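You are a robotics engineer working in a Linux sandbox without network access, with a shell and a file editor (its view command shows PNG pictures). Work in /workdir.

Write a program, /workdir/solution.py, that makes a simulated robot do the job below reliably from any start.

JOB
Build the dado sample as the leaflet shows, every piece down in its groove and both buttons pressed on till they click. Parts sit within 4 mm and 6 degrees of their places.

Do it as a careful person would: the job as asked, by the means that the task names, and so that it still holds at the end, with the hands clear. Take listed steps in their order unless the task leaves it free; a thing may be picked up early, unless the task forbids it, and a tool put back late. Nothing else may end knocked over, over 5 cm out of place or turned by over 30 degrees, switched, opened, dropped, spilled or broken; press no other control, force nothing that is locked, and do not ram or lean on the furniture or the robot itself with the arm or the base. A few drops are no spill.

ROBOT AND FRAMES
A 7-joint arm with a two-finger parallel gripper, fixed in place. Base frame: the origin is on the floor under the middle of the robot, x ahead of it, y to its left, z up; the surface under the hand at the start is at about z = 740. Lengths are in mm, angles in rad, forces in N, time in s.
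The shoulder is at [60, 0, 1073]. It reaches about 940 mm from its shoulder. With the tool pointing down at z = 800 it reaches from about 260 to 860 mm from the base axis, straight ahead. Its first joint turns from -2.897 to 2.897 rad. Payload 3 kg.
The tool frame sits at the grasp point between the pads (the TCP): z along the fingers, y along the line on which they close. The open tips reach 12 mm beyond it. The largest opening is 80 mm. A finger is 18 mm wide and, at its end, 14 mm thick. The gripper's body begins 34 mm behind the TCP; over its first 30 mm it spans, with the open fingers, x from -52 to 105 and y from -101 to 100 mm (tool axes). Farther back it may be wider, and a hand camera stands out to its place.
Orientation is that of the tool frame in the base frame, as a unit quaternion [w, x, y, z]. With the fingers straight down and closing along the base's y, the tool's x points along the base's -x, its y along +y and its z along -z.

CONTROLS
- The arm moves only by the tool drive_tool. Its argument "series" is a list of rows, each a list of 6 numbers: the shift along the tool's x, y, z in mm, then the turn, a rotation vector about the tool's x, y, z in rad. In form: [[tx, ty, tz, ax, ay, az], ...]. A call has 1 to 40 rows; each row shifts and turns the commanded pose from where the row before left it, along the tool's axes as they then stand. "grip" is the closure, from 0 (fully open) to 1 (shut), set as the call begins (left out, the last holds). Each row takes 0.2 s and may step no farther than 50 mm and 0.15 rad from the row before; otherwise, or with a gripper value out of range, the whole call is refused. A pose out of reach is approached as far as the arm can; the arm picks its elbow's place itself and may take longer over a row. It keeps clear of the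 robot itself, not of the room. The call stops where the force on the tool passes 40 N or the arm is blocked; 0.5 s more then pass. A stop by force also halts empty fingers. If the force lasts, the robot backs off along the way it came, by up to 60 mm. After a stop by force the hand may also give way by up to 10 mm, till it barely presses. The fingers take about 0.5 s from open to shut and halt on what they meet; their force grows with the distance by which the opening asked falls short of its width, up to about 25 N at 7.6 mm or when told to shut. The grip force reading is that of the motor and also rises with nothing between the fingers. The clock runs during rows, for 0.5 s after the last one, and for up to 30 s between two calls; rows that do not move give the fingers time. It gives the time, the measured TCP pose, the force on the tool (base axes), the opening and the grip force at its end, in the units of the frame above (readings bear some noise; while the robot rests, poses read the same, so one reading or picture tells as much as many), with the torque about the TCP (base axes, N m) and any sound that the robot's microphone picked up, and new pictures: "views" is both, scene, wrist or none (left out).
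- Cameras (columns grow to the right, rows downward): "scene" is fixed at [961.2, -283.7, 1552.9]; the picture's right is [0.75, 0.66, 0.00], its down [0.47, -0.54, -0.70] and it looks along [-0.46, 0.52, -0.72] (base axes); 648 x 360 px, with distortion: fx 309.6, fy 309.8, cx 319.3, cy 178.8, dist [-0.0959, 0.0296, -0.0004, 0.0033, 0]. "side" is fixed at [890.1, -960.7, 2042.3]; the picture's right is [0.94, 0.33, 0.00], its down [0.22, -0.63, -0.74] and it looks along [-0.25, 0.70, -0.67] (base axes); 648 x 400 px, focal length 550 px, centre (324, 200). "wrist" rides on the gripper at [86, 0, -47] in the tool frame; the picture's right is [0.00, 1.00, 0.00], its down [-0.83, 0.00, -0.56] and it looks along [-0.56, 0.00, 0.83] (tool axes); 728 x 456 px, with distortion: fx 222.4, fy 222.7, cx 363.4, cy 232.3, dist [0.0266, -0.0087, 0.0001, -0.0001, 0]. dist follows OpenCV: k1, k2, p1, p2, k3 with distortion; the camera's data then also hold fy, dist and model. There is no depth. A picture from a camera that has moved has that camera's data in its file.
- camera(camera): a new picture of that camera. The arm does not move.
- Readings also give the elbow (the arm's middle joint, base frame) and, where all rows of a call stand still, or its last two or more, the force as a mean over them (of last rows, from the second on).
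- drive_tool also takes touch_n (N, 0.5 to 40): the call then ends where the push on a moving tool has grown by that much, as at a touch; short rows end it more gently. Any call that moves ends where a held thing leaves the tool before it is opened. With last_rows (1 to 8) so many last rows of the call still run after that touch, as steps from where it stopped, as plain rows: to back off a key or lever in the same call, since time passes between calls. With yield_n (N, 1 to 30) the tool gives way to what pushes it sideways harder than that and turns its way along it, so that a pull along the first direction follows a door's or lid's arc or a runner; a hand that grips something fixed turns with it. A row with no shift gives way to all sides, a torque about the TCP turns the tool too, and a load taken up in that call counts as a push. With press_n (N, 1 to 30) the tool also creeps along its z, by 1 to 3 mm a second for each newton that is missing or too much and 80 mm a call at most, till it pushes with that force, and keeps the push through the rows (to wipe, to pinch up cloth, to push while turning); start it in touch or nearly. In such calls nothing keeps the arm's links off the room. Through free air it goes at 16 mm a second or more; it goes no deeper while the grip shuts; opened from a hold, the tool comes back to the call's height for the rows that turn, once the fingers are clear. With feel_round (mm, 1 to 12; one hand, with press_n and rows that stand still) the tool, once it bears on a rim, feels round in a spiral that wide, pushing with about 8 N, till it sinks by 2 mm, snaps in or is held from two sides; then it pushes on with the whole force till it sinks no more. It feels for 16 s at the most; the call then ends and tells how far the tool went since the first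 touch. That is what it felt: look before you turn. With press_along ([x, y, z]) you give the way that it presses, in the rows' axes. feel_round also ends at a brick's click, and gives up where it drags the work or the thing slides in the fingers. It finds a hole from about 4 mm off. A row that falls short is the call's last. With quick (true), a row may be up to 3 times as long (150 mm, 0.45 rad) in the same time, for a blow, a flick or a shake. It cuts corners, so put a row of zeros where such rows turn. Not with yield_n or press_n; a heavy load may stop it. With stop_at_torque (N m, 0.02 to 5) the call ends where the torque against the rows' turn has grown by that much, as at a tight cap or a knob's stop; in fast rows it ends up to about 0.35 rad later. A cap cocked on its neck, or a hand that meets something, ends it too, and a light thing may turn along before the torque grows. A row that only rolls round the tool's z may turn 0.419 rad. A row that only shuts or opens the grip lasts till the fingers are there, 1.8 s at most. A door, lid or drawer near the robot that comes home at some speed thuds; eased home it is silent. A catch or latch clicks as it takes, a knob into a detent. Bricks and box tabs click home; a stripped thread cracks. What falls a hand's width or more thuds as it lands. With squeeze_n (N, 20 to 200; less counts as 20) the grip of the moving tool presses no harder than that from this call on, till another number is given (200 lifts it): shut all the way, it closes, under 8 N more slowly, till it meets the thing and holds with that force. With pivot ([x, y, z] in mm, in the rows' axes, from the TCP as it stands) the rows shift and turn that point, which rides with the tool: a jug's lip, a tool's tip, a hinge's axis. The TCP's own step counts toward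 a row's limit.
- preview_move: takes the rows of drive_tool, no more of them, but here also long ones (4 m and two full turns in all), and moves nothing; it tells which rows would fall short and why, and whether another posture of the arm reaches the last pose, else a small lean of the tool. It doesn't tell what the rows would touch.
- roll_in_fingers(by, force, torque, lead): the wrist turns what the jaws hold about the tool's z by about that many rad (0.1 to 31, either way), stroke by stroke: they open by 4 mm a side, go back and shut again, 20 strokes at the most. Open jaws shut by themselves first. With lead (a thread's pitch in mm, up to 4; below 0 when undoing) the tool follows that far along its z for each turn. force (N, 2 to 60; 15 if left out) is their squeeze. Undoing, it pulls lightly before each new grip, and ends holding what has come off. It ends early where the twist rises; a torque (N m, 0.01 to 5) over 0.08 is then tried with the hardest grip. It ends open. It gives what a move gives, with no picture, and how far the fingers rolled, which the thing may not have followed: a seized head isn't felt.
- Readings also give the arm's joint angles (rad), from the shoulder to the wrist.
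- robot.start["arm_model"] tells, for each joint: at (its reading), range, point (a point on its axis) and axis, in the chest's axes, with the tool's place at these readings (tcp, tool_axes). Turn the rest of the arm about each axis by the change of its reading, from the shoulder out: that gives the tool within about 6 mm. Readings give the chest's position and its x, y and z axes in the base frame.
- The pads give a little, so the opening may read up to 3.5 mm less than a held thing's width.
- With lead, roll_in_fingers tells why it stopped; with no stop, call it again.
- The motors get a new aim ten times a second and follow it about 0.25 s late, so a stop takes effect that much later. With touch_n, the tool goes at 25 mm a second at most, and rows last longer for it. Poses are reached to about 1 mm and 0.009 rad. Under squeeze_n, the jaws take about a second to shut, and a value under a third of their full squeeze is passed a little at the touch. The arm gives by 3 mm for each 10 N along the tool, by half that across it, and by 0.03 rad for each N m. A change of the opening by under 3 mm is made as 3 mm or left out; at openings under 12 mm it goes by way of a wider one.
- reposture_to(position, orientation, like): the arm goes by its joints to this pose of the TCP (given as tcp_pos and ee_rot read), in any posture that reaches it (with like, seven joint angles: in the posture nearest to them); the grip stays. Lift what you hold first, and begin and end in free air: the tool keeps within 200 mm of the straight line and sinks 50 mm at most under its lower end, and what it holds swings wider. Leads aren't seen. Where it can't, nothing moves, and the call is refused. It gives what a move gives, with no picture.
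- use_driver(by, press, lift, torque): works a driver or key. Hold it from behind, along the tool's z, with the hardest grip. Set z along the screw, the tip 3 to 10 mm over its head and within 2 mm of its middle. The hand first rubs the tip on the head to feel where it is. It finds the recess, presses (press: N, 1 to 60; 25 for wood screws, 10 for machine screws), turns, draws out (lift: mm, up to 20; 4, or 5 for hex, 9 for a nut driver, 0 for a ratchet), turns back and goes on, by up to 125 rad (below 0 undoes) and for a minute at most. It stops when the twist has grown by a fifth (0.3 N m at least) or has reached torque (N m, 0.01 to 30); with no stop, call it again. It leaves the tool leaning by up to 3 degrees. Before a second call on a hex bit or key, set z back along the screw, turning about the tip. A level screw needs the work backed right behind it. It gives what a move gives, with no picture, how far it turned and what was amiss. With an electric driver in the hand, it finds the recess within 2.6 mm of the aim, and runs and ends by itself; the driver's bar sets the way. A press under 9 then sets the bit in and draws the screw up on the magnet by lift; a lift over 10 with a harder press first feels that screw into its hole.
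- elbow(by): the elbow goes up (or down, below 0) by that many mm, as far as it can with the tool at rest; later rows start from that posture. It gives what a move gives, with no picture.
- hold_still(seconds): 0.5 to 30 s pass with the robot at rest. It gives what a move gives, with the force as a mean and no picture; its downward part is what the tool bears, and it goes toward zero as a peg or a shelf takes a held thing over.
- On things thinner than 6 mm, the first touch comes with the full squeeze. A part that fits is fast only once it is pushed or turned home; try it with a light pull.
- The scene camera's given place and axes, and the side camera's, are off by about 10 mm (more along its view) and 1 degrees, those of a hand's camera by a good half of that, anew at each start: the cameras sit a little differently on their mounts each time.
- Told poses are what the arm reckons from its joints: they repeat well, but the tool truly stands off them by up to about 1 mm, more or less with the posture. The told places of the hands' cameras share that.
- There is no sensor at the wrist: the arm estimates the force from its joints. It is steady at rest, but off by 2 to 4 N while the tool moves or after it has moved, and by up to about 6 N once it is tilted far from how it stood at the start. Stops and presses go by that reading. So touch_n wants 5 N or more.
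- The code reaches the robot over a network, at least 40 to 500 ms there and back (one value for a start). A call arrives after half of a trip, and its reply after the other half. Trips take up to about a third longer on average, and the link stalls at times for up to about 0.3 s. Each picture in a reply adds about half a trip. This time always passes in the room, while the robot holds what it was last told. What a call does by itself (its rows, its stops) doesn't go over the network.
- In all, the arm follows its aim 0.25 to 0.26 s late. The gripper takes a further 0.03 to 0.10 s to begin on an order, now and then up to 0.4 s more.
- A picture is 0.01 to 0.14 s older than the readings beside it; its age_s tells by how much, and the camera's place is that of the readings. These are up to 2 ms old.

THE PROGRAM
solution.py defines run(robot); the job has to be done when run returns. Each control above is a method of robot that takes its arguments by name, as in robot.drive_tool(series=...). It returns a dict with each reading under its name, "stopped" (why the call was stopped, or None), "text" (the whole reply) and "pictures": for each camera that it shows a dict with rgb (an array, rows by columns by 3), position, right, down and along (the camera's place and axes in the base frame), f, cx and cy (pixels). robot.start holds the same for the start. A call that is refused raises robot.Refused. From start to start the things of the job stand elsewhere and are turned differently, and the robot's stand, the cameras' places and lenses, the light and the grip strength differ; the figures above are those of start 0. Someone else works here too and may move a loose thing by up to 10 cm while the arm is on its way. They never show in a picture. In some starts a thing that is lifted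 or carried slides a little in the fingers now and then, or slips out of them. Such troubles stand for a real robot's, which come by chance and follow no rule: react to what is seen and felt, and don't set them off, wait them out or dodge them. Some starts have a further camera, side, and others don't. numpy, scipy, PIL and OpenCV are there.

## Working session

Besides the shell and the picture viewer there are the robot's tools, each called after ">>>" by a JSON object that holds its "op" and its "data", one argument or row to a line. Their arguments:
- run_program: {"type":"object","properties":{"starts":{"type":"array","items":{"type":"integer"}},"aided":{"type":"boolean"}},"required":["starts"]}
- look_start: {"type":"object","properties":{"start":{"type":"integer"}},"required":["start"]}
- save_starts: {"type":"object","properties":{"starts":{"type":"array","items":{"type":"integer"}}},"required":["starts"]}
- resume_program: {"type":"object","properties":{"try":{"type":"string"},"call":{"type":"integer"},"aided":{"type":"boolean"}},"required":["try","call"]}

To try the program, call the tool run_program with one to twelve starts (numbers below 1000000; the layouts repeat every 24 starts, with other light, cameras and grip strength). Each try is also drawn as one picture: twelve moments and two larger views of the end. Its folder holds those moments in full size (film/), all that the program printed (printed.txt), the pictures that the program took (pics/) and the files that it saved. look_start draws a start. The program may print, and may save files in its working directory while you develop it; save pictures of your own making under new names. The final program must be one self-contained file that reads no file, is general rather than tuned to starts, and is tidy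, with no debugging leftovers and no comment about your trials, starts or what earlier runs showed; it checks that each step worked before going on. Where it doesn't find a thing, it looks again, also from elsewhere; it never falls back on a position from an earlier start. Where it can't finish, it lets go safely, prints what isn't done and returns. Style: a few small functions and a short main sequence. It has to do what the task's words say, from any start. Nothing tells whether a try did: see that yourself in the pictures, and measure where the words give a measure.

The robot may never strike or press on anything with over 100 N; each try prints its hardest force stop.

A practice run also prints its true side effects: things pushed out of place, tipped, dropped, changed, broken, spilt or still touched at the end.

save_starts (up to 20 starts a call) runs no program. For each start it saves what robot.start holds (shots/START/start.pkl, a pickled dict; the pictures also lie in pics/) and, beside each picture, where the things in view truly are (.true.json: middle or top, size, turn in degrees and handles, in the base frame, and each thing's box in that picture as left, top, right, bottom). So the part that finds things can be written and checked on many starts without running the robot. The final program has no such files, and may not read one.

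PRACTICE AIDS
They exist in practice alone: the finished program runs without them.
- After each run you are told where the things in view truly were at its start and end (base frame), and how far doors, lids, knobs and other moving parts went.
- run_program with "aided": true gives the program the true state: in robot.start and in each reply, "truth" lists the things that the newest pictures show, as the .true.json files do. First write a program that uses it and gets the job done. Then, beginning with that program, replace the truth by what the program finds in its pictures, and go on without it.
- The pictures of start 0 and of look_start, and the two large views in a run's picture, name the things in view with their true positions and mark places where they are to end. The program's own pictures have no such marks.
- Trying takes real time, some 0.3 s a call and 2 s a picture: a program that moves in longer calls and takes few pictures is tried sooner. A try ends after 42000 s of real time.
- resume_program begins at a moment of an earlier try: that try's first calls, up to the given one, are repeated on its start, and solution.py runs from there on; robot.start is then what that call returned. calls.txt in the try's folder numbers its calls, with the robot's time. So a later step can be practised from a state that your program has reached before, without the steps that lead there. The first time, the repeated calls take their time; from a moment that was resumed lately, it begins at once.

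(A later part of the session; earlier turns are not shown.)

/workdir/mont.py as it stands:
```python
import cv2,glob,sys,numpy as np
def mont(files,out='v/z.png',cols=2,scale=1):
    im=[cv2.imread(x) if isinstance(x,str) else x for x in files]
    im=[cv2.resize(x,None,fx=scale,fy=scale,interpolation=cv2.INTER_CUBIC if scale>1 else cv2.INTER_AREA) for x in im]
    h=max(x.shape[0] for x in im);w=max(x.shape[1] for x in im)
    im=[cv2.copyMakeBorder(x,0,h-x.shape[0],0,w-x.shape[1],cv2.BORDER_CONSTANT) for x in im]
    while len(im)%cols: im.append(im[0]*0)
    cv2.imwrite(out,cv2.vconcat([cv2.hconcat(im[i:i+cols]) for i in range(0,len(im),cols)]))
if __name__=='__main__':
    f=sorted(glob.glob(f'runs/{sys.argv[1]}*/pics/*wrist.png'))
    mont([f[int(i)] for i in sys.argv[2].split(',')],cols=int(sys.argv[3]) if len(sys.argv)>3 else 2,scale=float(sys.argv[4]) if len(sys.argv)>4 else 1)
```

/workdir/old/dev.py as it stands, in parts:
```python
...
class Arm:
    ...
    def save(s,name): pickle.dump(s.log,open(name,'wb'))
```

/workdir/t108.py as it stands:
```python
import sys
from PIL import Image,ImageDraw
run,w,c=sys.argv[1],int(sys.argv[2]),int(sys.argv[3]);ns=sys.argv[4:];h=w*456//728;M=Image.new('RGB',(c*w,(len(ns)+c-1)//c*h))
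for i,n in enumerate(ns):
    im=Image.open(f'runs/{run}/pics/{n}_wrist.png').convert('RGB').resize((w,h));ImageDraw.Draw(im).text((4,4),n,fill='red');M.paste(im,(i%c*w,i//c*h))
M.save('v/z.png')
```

View /workdir/v/z.png

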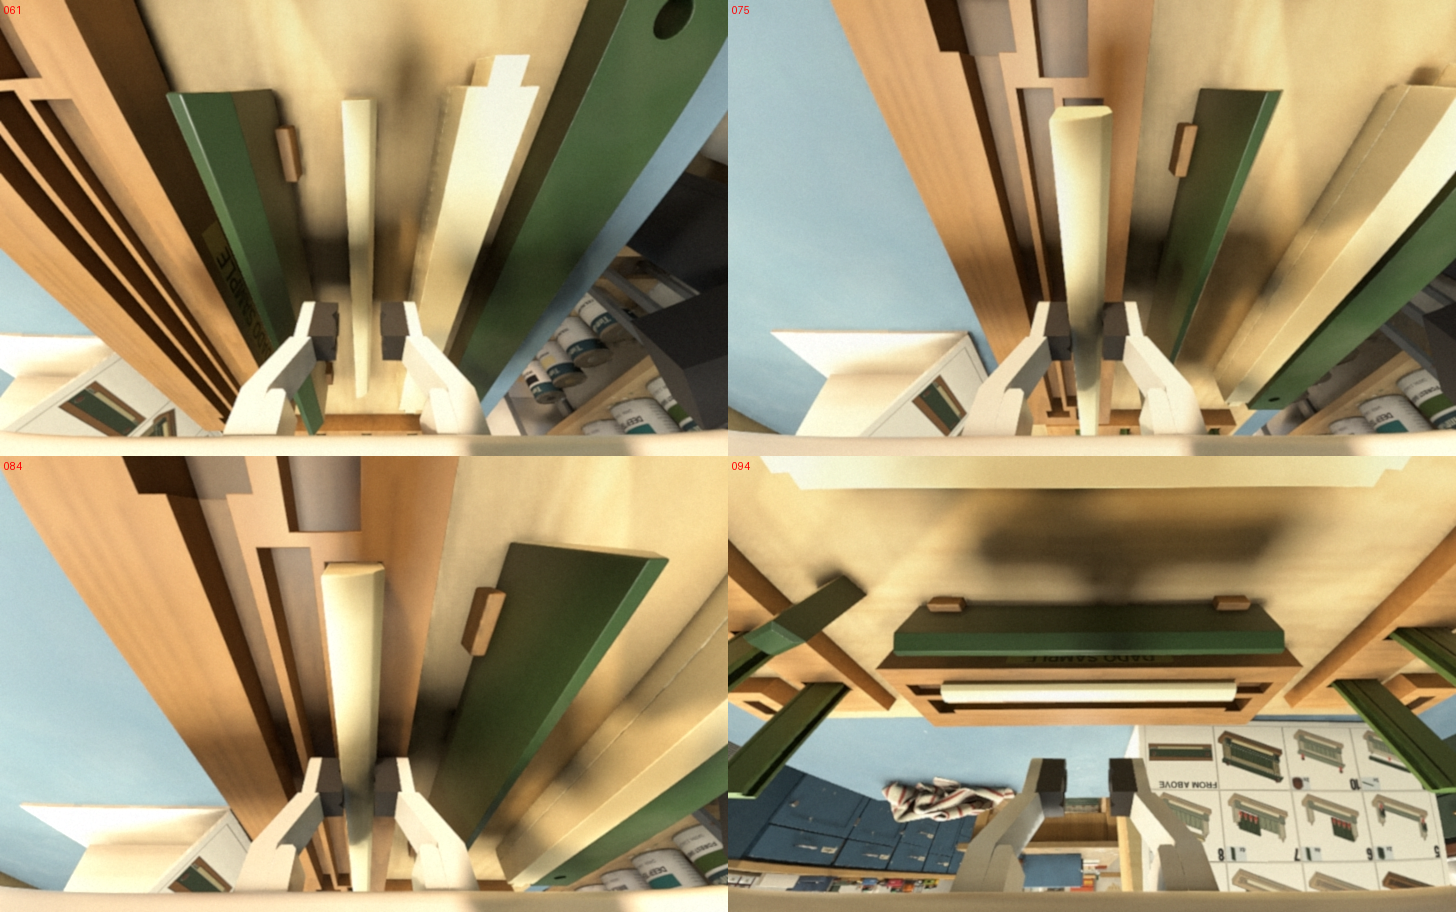

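```bash
cd /workdir; sed -n 55,135p runs/050_start114/calls.txt | cut -c1-230; cat rec.py; cat lib.py
```

```text
55 98.9 s drive_tool
56 100.1 s drive_tool
57 101.9 s drive_tool
58 103.4 s reposture_to
59 104.4 s drive_tool
60 109.4 s drive_tool
61 109.5 s camera
62 112.3 s drive_tool
63 113.6 s drive_tool
64 114.8 s drive_tool
65 115.9 s drive_tool
66 117.1 s drive_tool
67 118.3 s drive_tool
68 120.5 s drive_tool
69 120.6 s camera
70 123.2 s drive_tool
71 124.2 s drive_tool
72 125.4 s drive_tool
73 126.4 s drive_tool
74 128.2 s reposture_to
75 130.1 s reposture_to
76 131.1 s drive_tool
77 131.1 s camera
78 132.9 s drive_tool
79 134.8 s reposture_to
80 136.6 s reposture_to
81 137.6 s drive_tool
82 139.2 s drive_tool
83 139.2 s camera
84 140.6 s drive_tool
85 141.9 s drive_tool
86 144.5 s drive_tool
87 145.5 s drive_tool
88 146.7 s drive_tool
89 147.6 s drive_tool
90 149.0 s drive_tool
91 150.4 s drive_tool
92 151.4 s drive_tool
93 153.2 s reposture_to
94 154.9 s reposture_to
95 156.7 s reposture_to
96 158.4 s reposture_to
97 159.4 s drive_tool
98 159.5 s camera
99 160.7 s drive_tool
100 162.2 s reposture_to
101 163.8 s reposture_to
102 164.7 s drive_tool
103 164.8 s camera
104 166.0 s drive_tool
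105 167.5 s reposture_to
106 169.1 s reposture_to
107 170.0 s drive_tool
108 170.1 s camera
109 178.6 s drive_tool
110 179.6 s drive_tool
111 181.3 s reposture_to
112 183.0 s reposture_to
113 184.7 s reposture_to
114 186.4 s reposture_to
115 187.4 s drive_tool
116 187.4 s camera
117 188.7 s drive_tool
118 190.6 s reposture_to
119 192.4 s reposture_to
120 193.4 s drive_tool
121 193.5 s camera
122 194.7 s drive_tool
123 196.2 s reposture_to
124 197.7 s reposture_to
125 198.7 s drive_tool
126 198.8 s camera
127 203.4 s drive_tool
128 204.6 s drive_tool
129 206.4 s reposture_to
130 208.1 s reposture_to
131 209.9 s reposture_to
132 211.1 s drive_tool
133 211.2 s camera
134 212.3 s drive_tool
135 213.9 s reposture_to
from lib import *
KINDS={k.name:k for k in (LEAFLET,CHAIR_RAIL,SKIRTING,TOP_RAIL,SHOE,POST,PLINTH,BUTTON,BEADBOARD)}
def records(run): return pickle.load(open(sorted(glob.glob(f'/workdir/runs/{run}*'),key=len)[0]+'/rec.pkl','rb'))
def unpack(r):
    p=Picture.__new__(Picture);d=dict(r['picture']);p.rgb=cv2.imdecode(np.frombuffer(d.pop('png'),np.uint8),1);p.blockers=Boxes(*d.pop('blockers'));p.__dict__.update(d)
    p.smooth=cv2.GaussianBlur(p.rgb.astype(np.float32),(0,0),.6)
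    b=Bench.__new__(Bench);b.kit,b.board_colour,b.base=r['kit'],r['board'],r.get('base',r['kit']);b.parts=[];b.snags=[]
    for n,T,s in r['parts']: b.parts.append(Part(KINDS[n],T));b.parts[-1].seated=s
    return p,b,(b.parts[r['part']] if r['part'] is not None else None)
def show(r,box=None,s=1,what='all'):
    p,b,part=unpack(r)
    things={'all':[(FITTINGS,b.kit),(BASE,b.base)]+[q.body for q in b.parts if q.pose is not None],'part':[(FITTINGS,b.kit),(BASE,b.base)]+([part.body] if part and part.pose is not None else []),'none':None}[what]
    return overlay(p,things,box,s,b.boxes(part).grown(-.3))
def revive(run,n):
    """an offline Builder at record n"""
    r=records(run)[n];p,b,part=unpack(r);s=int(sorted(glob.glob(f'/workdir/runs/{run}*'),key=len)[0].split('start')[1].split('_')[0])
    st=survey(s%24)[0]
    if os.path.exists(f'/workdir/shots/{s}/start.pkl'): st=pickle.load(open(f'/workdir/shots/{s}/start.pkl','rb'))
    B=Builder.__new__(Builder);B.bench=b;B.arm=Arm(type('R',(),dict(start=st)));B.arm.mount,B.arm.drift=r['mount'],r['drift']
    T=inv(r['drift'])@p.tool;x,y,z,w=Rotation.from_matrix(T[:3,:3]).as_quat()
    B.arm.reply=dict(tcp_pos=T[:3,3],ee_rot=[w,x,y,z],gripper_width=80,t=0,stopped=None);B.arm.reply['joint angles']=r['q']
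    B.grasp=r['grasp'];B.held=None if r['held'] is None else b.parts[r['held']]
    return B,part,p
if __name__=='__main__':
    R=records(sys.argv[1]);a=sys.argv
    box=eval(a[5]) if len(a)>5 else None
    mont([show(R[int(i)],box,float(a[3]) if len(a)>3 else 1,a[4] if len(a)>4 else 'all') for i in a[2].split(',')],cols=int(a[6]) if len(a)>6 else min(2,len(a[2].split(','))))
import pickle,glob,json,time,sys,os
from mont import mont
for n in ['a_geom','b_shapes','b2_kit','b3_parts','c_arm','e_vision','f_find','g_arm','h_bench','i_plan','j_work']:
    if os.path.exists(f'/workdir/src/{n}.py'): exec(compile(open(f'/workdir/src/{n}.py').read(),f'src/{n}.py','exec'))
np.set_printoptions(suppress=True,precision=2,linewidth=200)
def load(run): return pickle.load(open(glob.glob(f'/workdir/runs/{run}/log.pkl')[0],'rb'))
def survey(s): return load(f'00[89]_start{s}')
def tcp(r):
    q=r['ee_rot']; return frame(r['tcp_pos'],Rotation.from_quat([*q[1:],q[0]]).as_matrix())
def wpics(log):
    out=[]
    for r in log:
        if 'wrist' not in r['pictures']: continue
        out.append(Picture(r['pictures']['wrist'],tcp(r),r['gripper_width']))
    return out
def truth(s):
    th={}
    for f in glob.glob(f'/workdir/shots/{s}/pics/*.true.json'):
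        for t in json.load(open(f))['things']: th[(t['name'],tuple(t['centre']))]=t
    return list(th.values())
def truekit(s):
    t=[t for t in truth(s) if t['name']=='skirting board'][0]
    return frame((*t['centre'][:2],752),np.radians(t['yaw'])*Z)@frame((0,92,0))
def overlay(p,things,box=None,s=2,hiders=None):
    x0,y0,x1,y1=box or (0,0,*p.size)
    im=cv2.resize(p.rgb[y0:y1,x0:x1,::-1],None,fx=s,fy=s,interpolation=cv2.INTER_CUBIC)
    if things:
        e=Edges(p,things,hiders or NOTHING)
        for q in p.project(e.points)[0]:
            cv2.circle(im,tuple((((q-(x0,y0)+.5)*s-.5)*16).astype(int)),10,(255,0,255),-1,cv2.LINE_AA,4)
    return im
def around(p,pt,w=60,h=None):
    h=h or w
    c=p.project(np.array([pt]))[0][0].astype(int)
    x0=int(np.clip(c[0]-w,0,p.size[0]-2*w));y0=int(np.clip(c[1]-h,0,p.size[1]-2*h))
    return (x0,y0,x0+2*w,y0+2*h)
def rect(p,T,r1,r2,s,grid=10,gamma=1):
    a=np.arange(r1[0],r1[1],1/s);b=np.arange(r2[1],r2[0],-1/s)
    A,B=np.meshgrid(a,b)
    uv=p.project(apply(T,np.stack([A,B,0*A],-1)))[0].astype(np.float32)
    im=cv2.remap(np.ascontiguousarray(p.rgb[:,:,::-1]),uv,None,cv2.INTER_CUBIC)
    im=np.clip(255*(im/255.)**gamma,0,255).astype(np.uint8)
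    if grid:
      for x in np.arange(np.ceil(r1[0]/grid)*grid,r1[1],grid):
        cv2.putText(im,'%g'%x,(int((x-r1[0])*s)-10,12),0,.4,(255,0,255))
        for y in np.arange(np.ceil(r2[0]/grid)*grid,r2[1],grid):
            cv2.circle(im,(int(round((x-r1[0])*s)),int(round((r2[1]-y)*s))),1,(255,0,255),-1)
      for y in np.arange(np.ceil(r2[0]/grid)*grid,r2[1],grid): cv2.putText(im,'%g'%y,(0,int((r2[1]-y)*s)+4),0,.4,(255,0,255))
    return im
def calibrated(s):
    f=f'/workdir/cache/cal{s}.pkl'
    log=survey(s);P=wpics(log)
    if os.path.exists(f): m,K=pickle.load(open(f,'rb'))
    else:
        K0,_=spot_board(P)
        R=[calibrate(P,K0@frame((0,d,0))) for d in (-15,0,15)]
        m,K,_=max(R,key=lambda r:r[2]); pickle.dump((m,K),open(f,'wb'))
    for p in P: p.pose=p.pose@m
    return P,m,K
exec(open('/workdir/devlog.py').read().replace('def LOG','def LOG0').replace('def print','def print0'));np.set_printoptions(precision=2)
def LOG(*a): pass
```

```bash
cd /workdir; python t108.py 050_start114 728 2 138 144 150 158 163 169; cp v/z.png v/z1.png;  python t108.py 050_start114 728 2 175 179 185 191 196 202; cp v/z.png v/z2.png
```

```text
(no output)
```

View /workdir/v/z1.png

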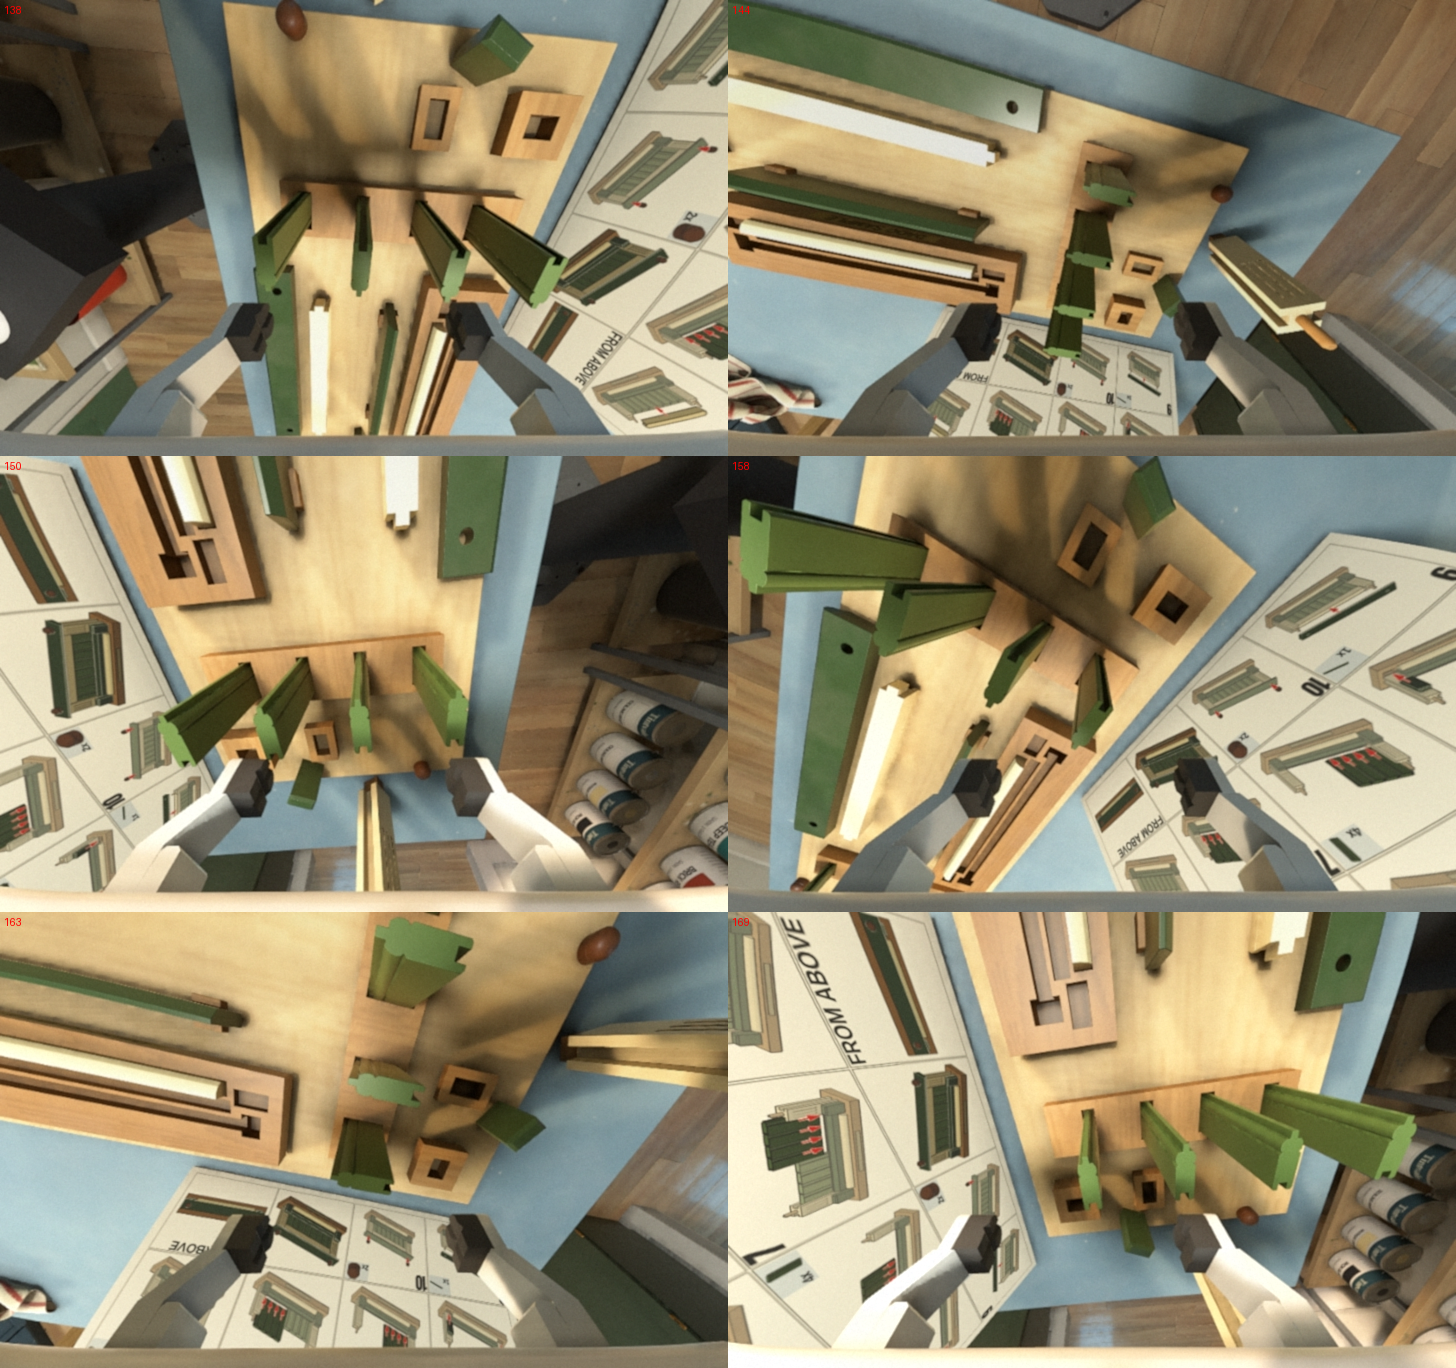

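View /workdir/v/z2.png

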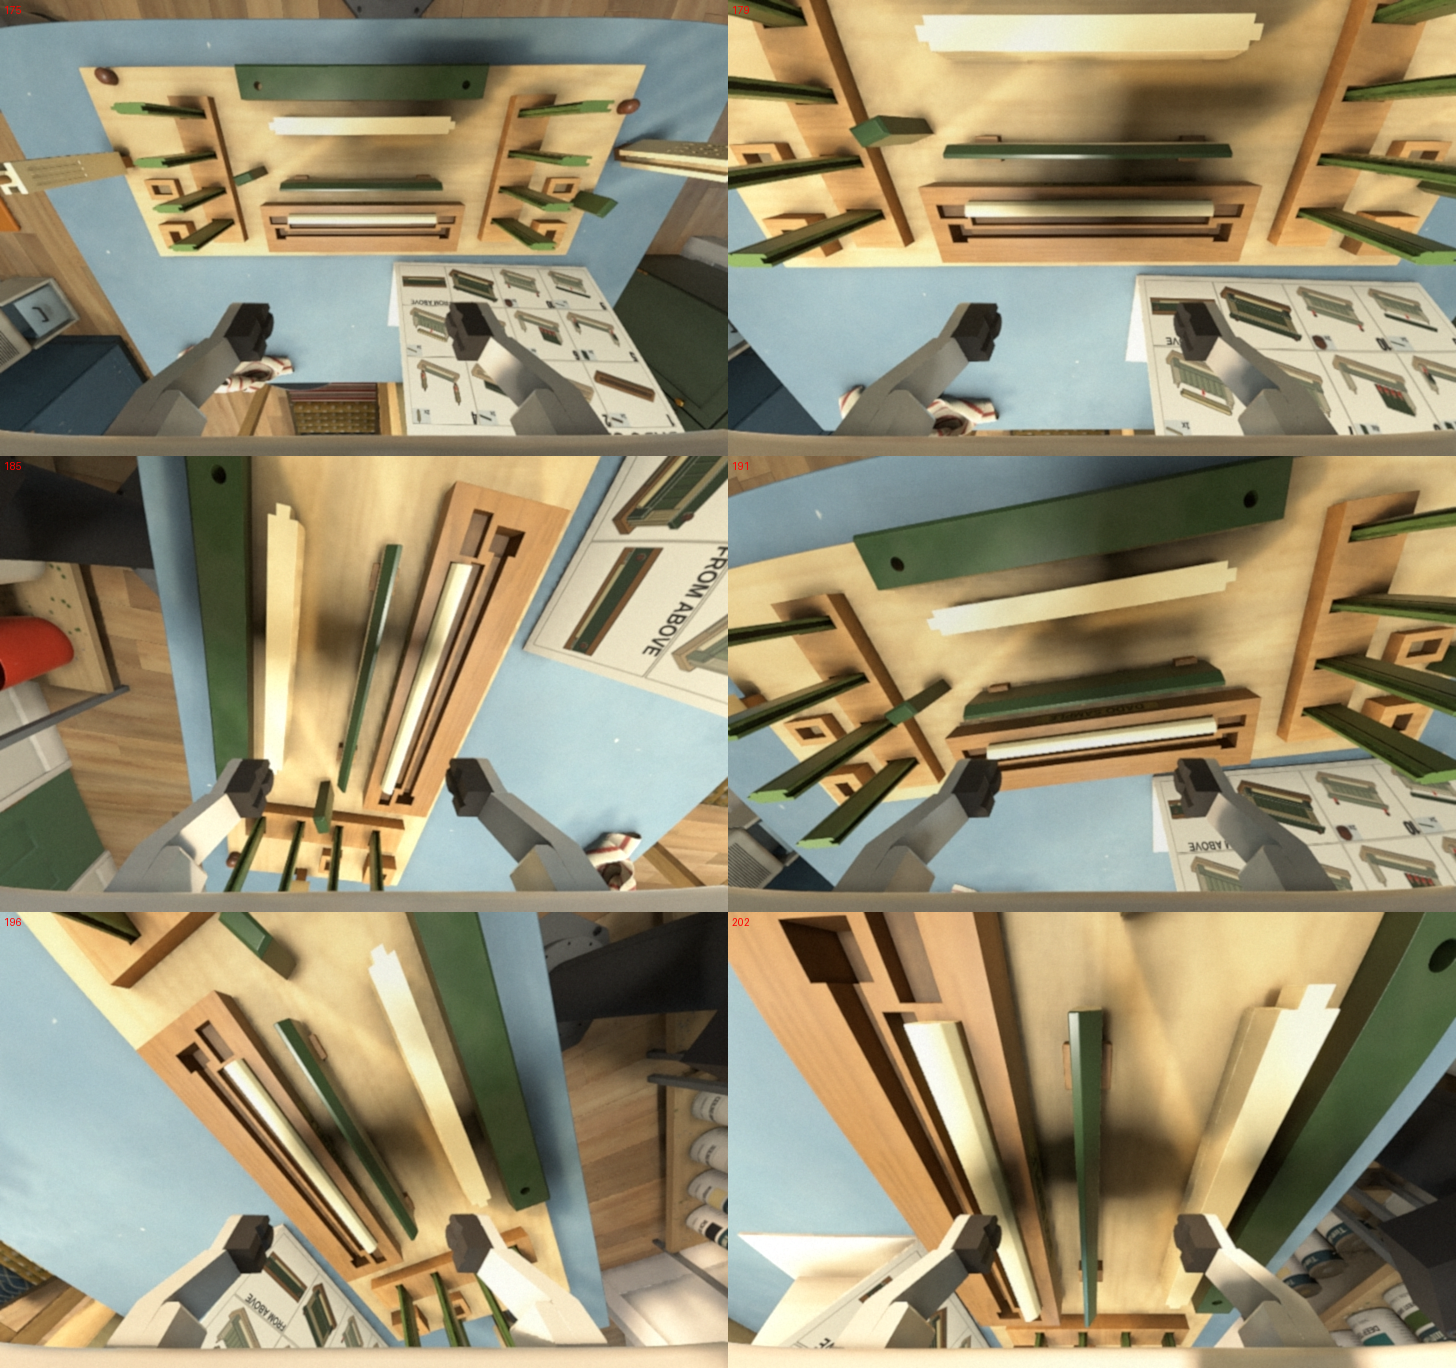

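```bash
cd /workdir; python t108.py 050_start114 728 2 214 222 230 238 259 264; cp v/z.png v/z1.png;  python t108.py 050_start114 728 2 269 276 281 307 313 319; cp v/z.png v/z2.png
```

```text
(no output)
```

View /workdir/v/z1.png

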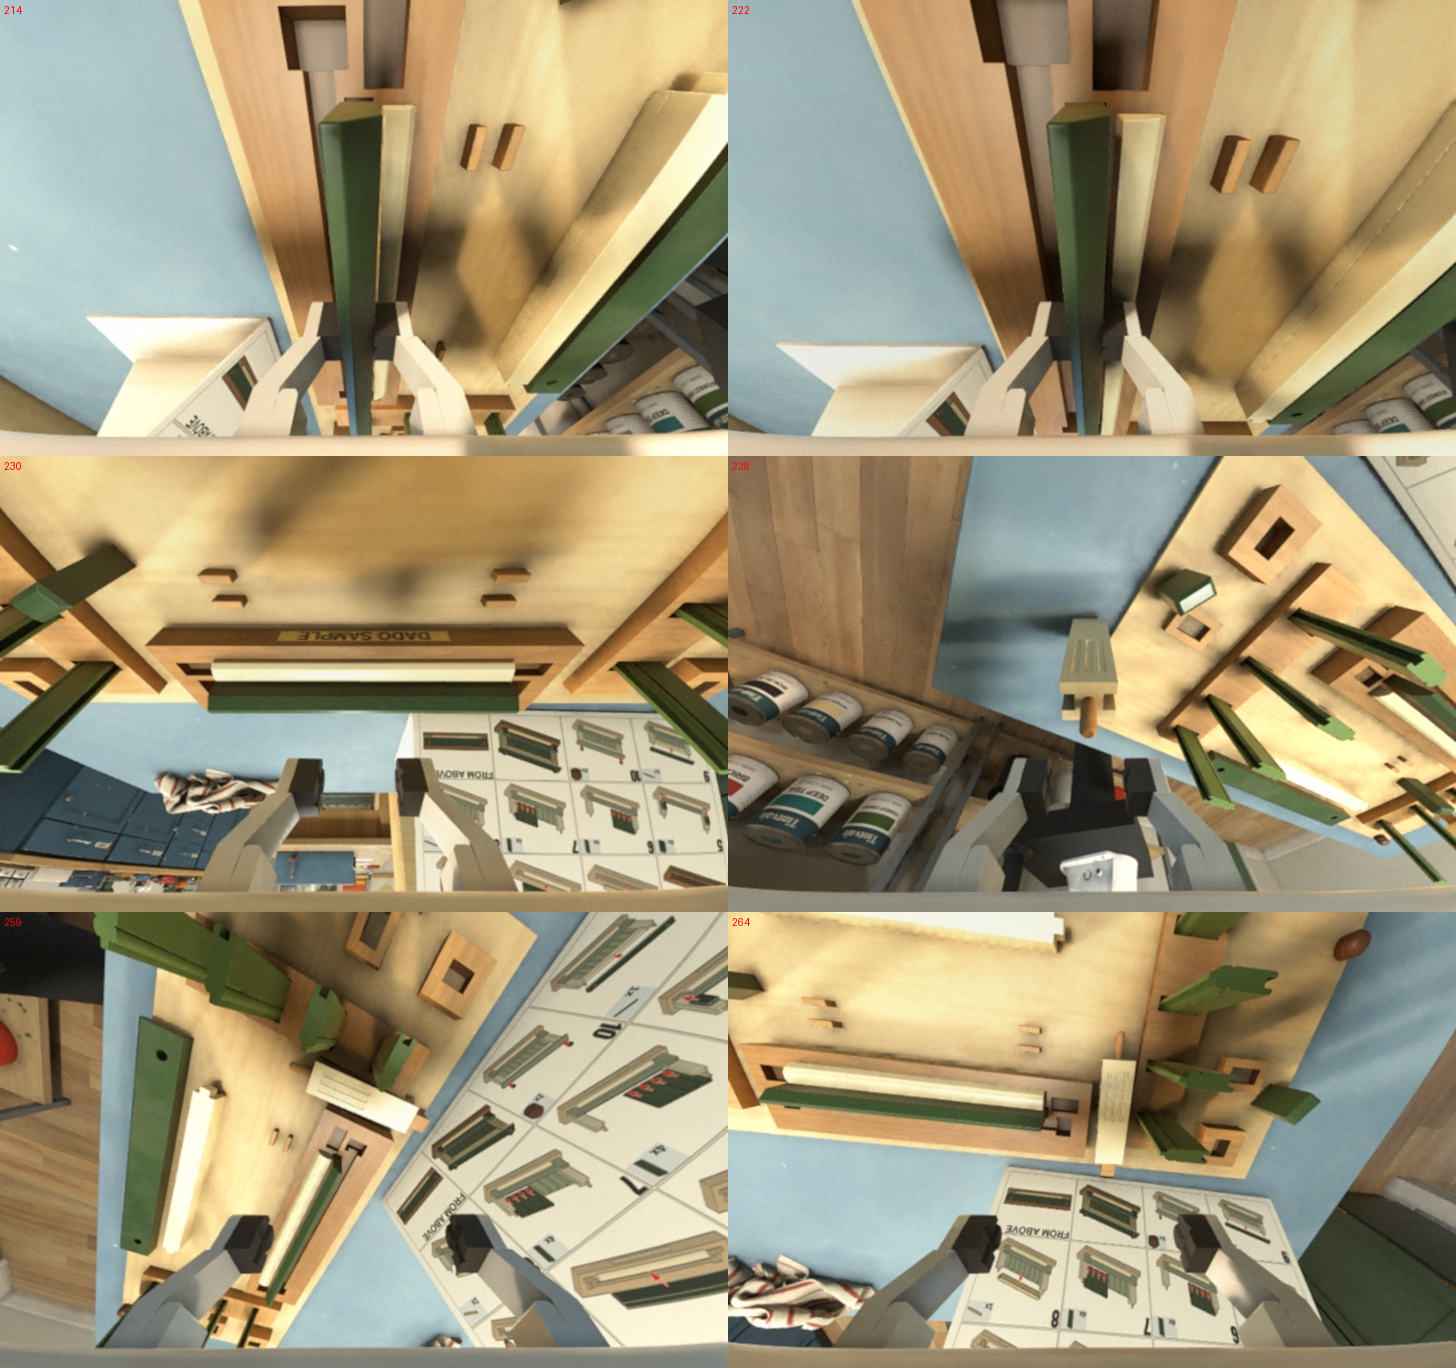

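View /workdir/v/z2.png

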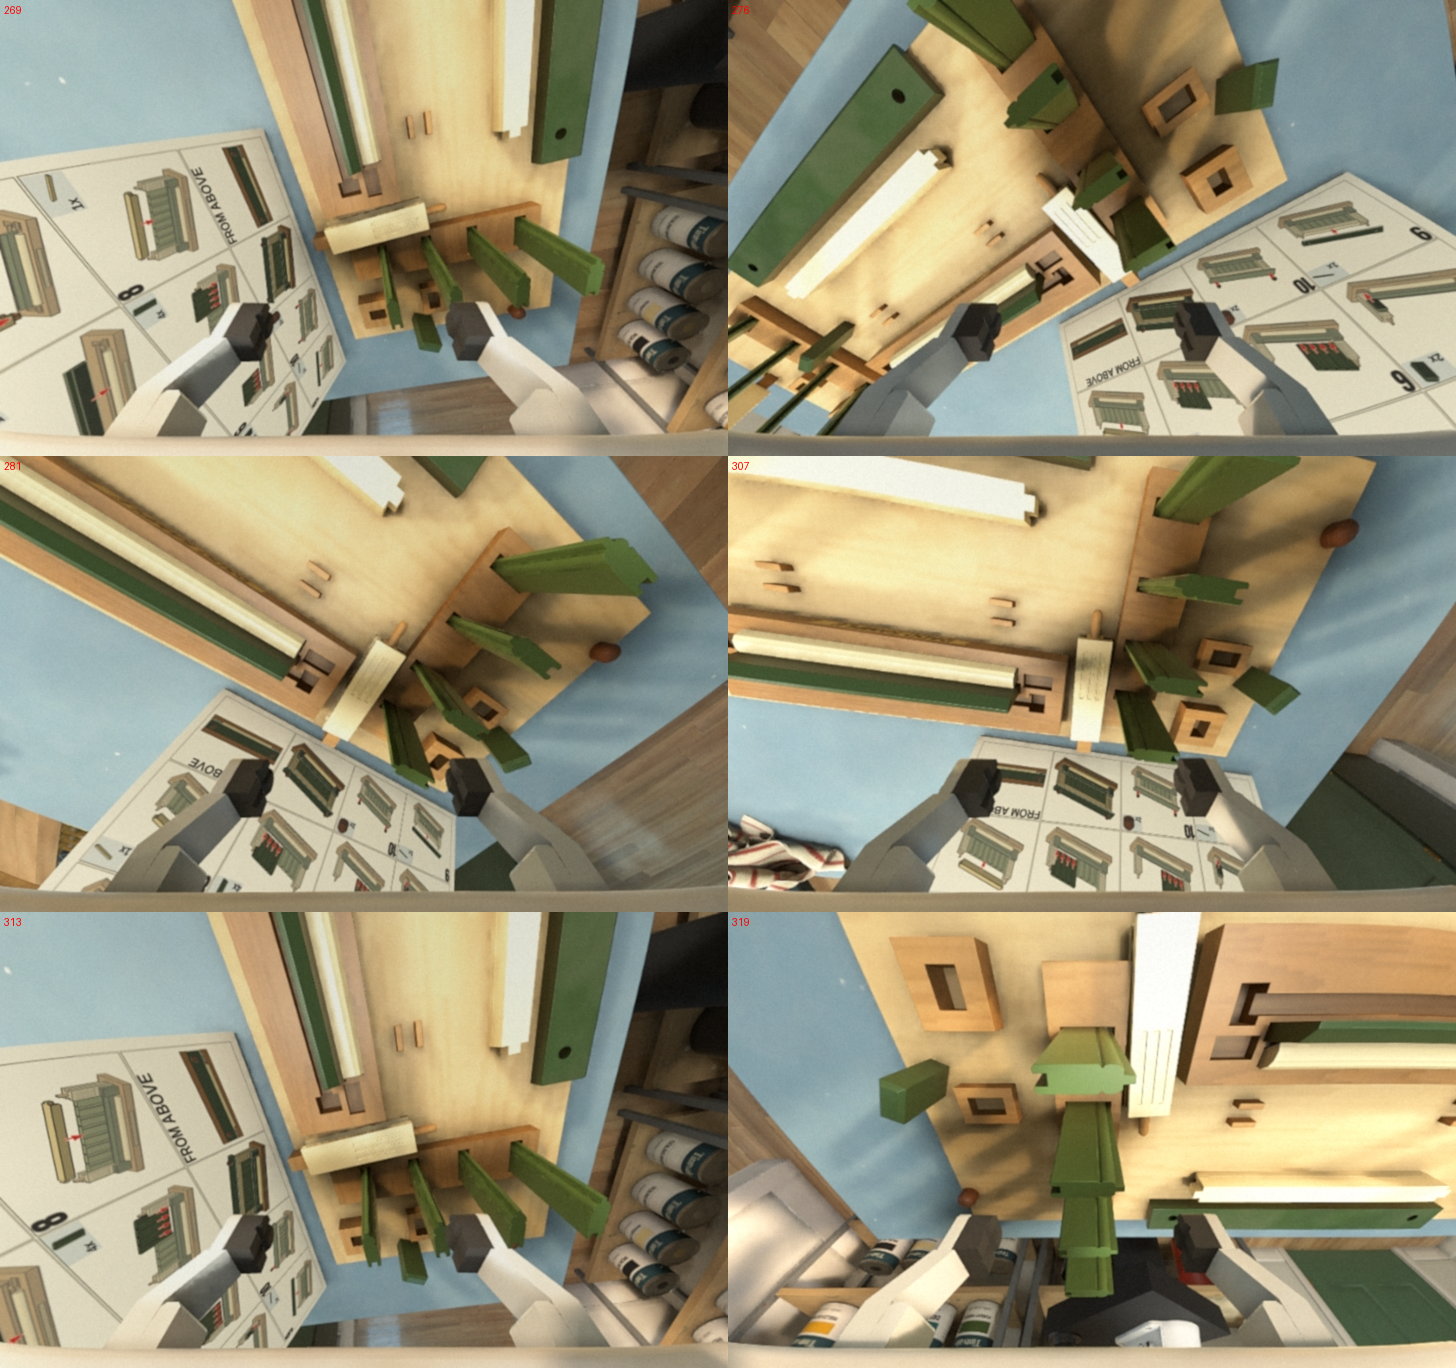

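```bash
cd /workdir; cat > t109.py <<'E'
import sys
from PIL import Image,ImageDraw
run=sys.argv[1];items=[a.split(':') for a in sys.argv[2:]];W,H=480,360;M=Image.new('RGB',(3*W,(len(items)+2)//3*H))
for i,(n,x,y,r) in enumerate(items):
    x,y,r=int(x),int(y),int(r)
    im=Image.open(f'runs/{run}/pics/{n}_wrist.png').convert('RGB').crop((x-r,y-r*3//4,x+r,y+r*3//4)).resize((W,H),Image.BICUBIC);ImageDraw.Draw(im).text((4,4),n,fill='red');M.paste(im,(i%3*W,i//3*H))
M.save('v/z.png')
E
python t109.py 050_start114 163:220:175:50 222:400:120:50 230:500:215:50 264:310:190:50 281:295:200:50 319:550:140:50; cp v/z.png v/z1.png; python t108.py 050_start114 485 3 334 348 362 373 384 389 397 401 414 421 427 438; cp v/z.png v/z2.png
```

```text
(no output)
```

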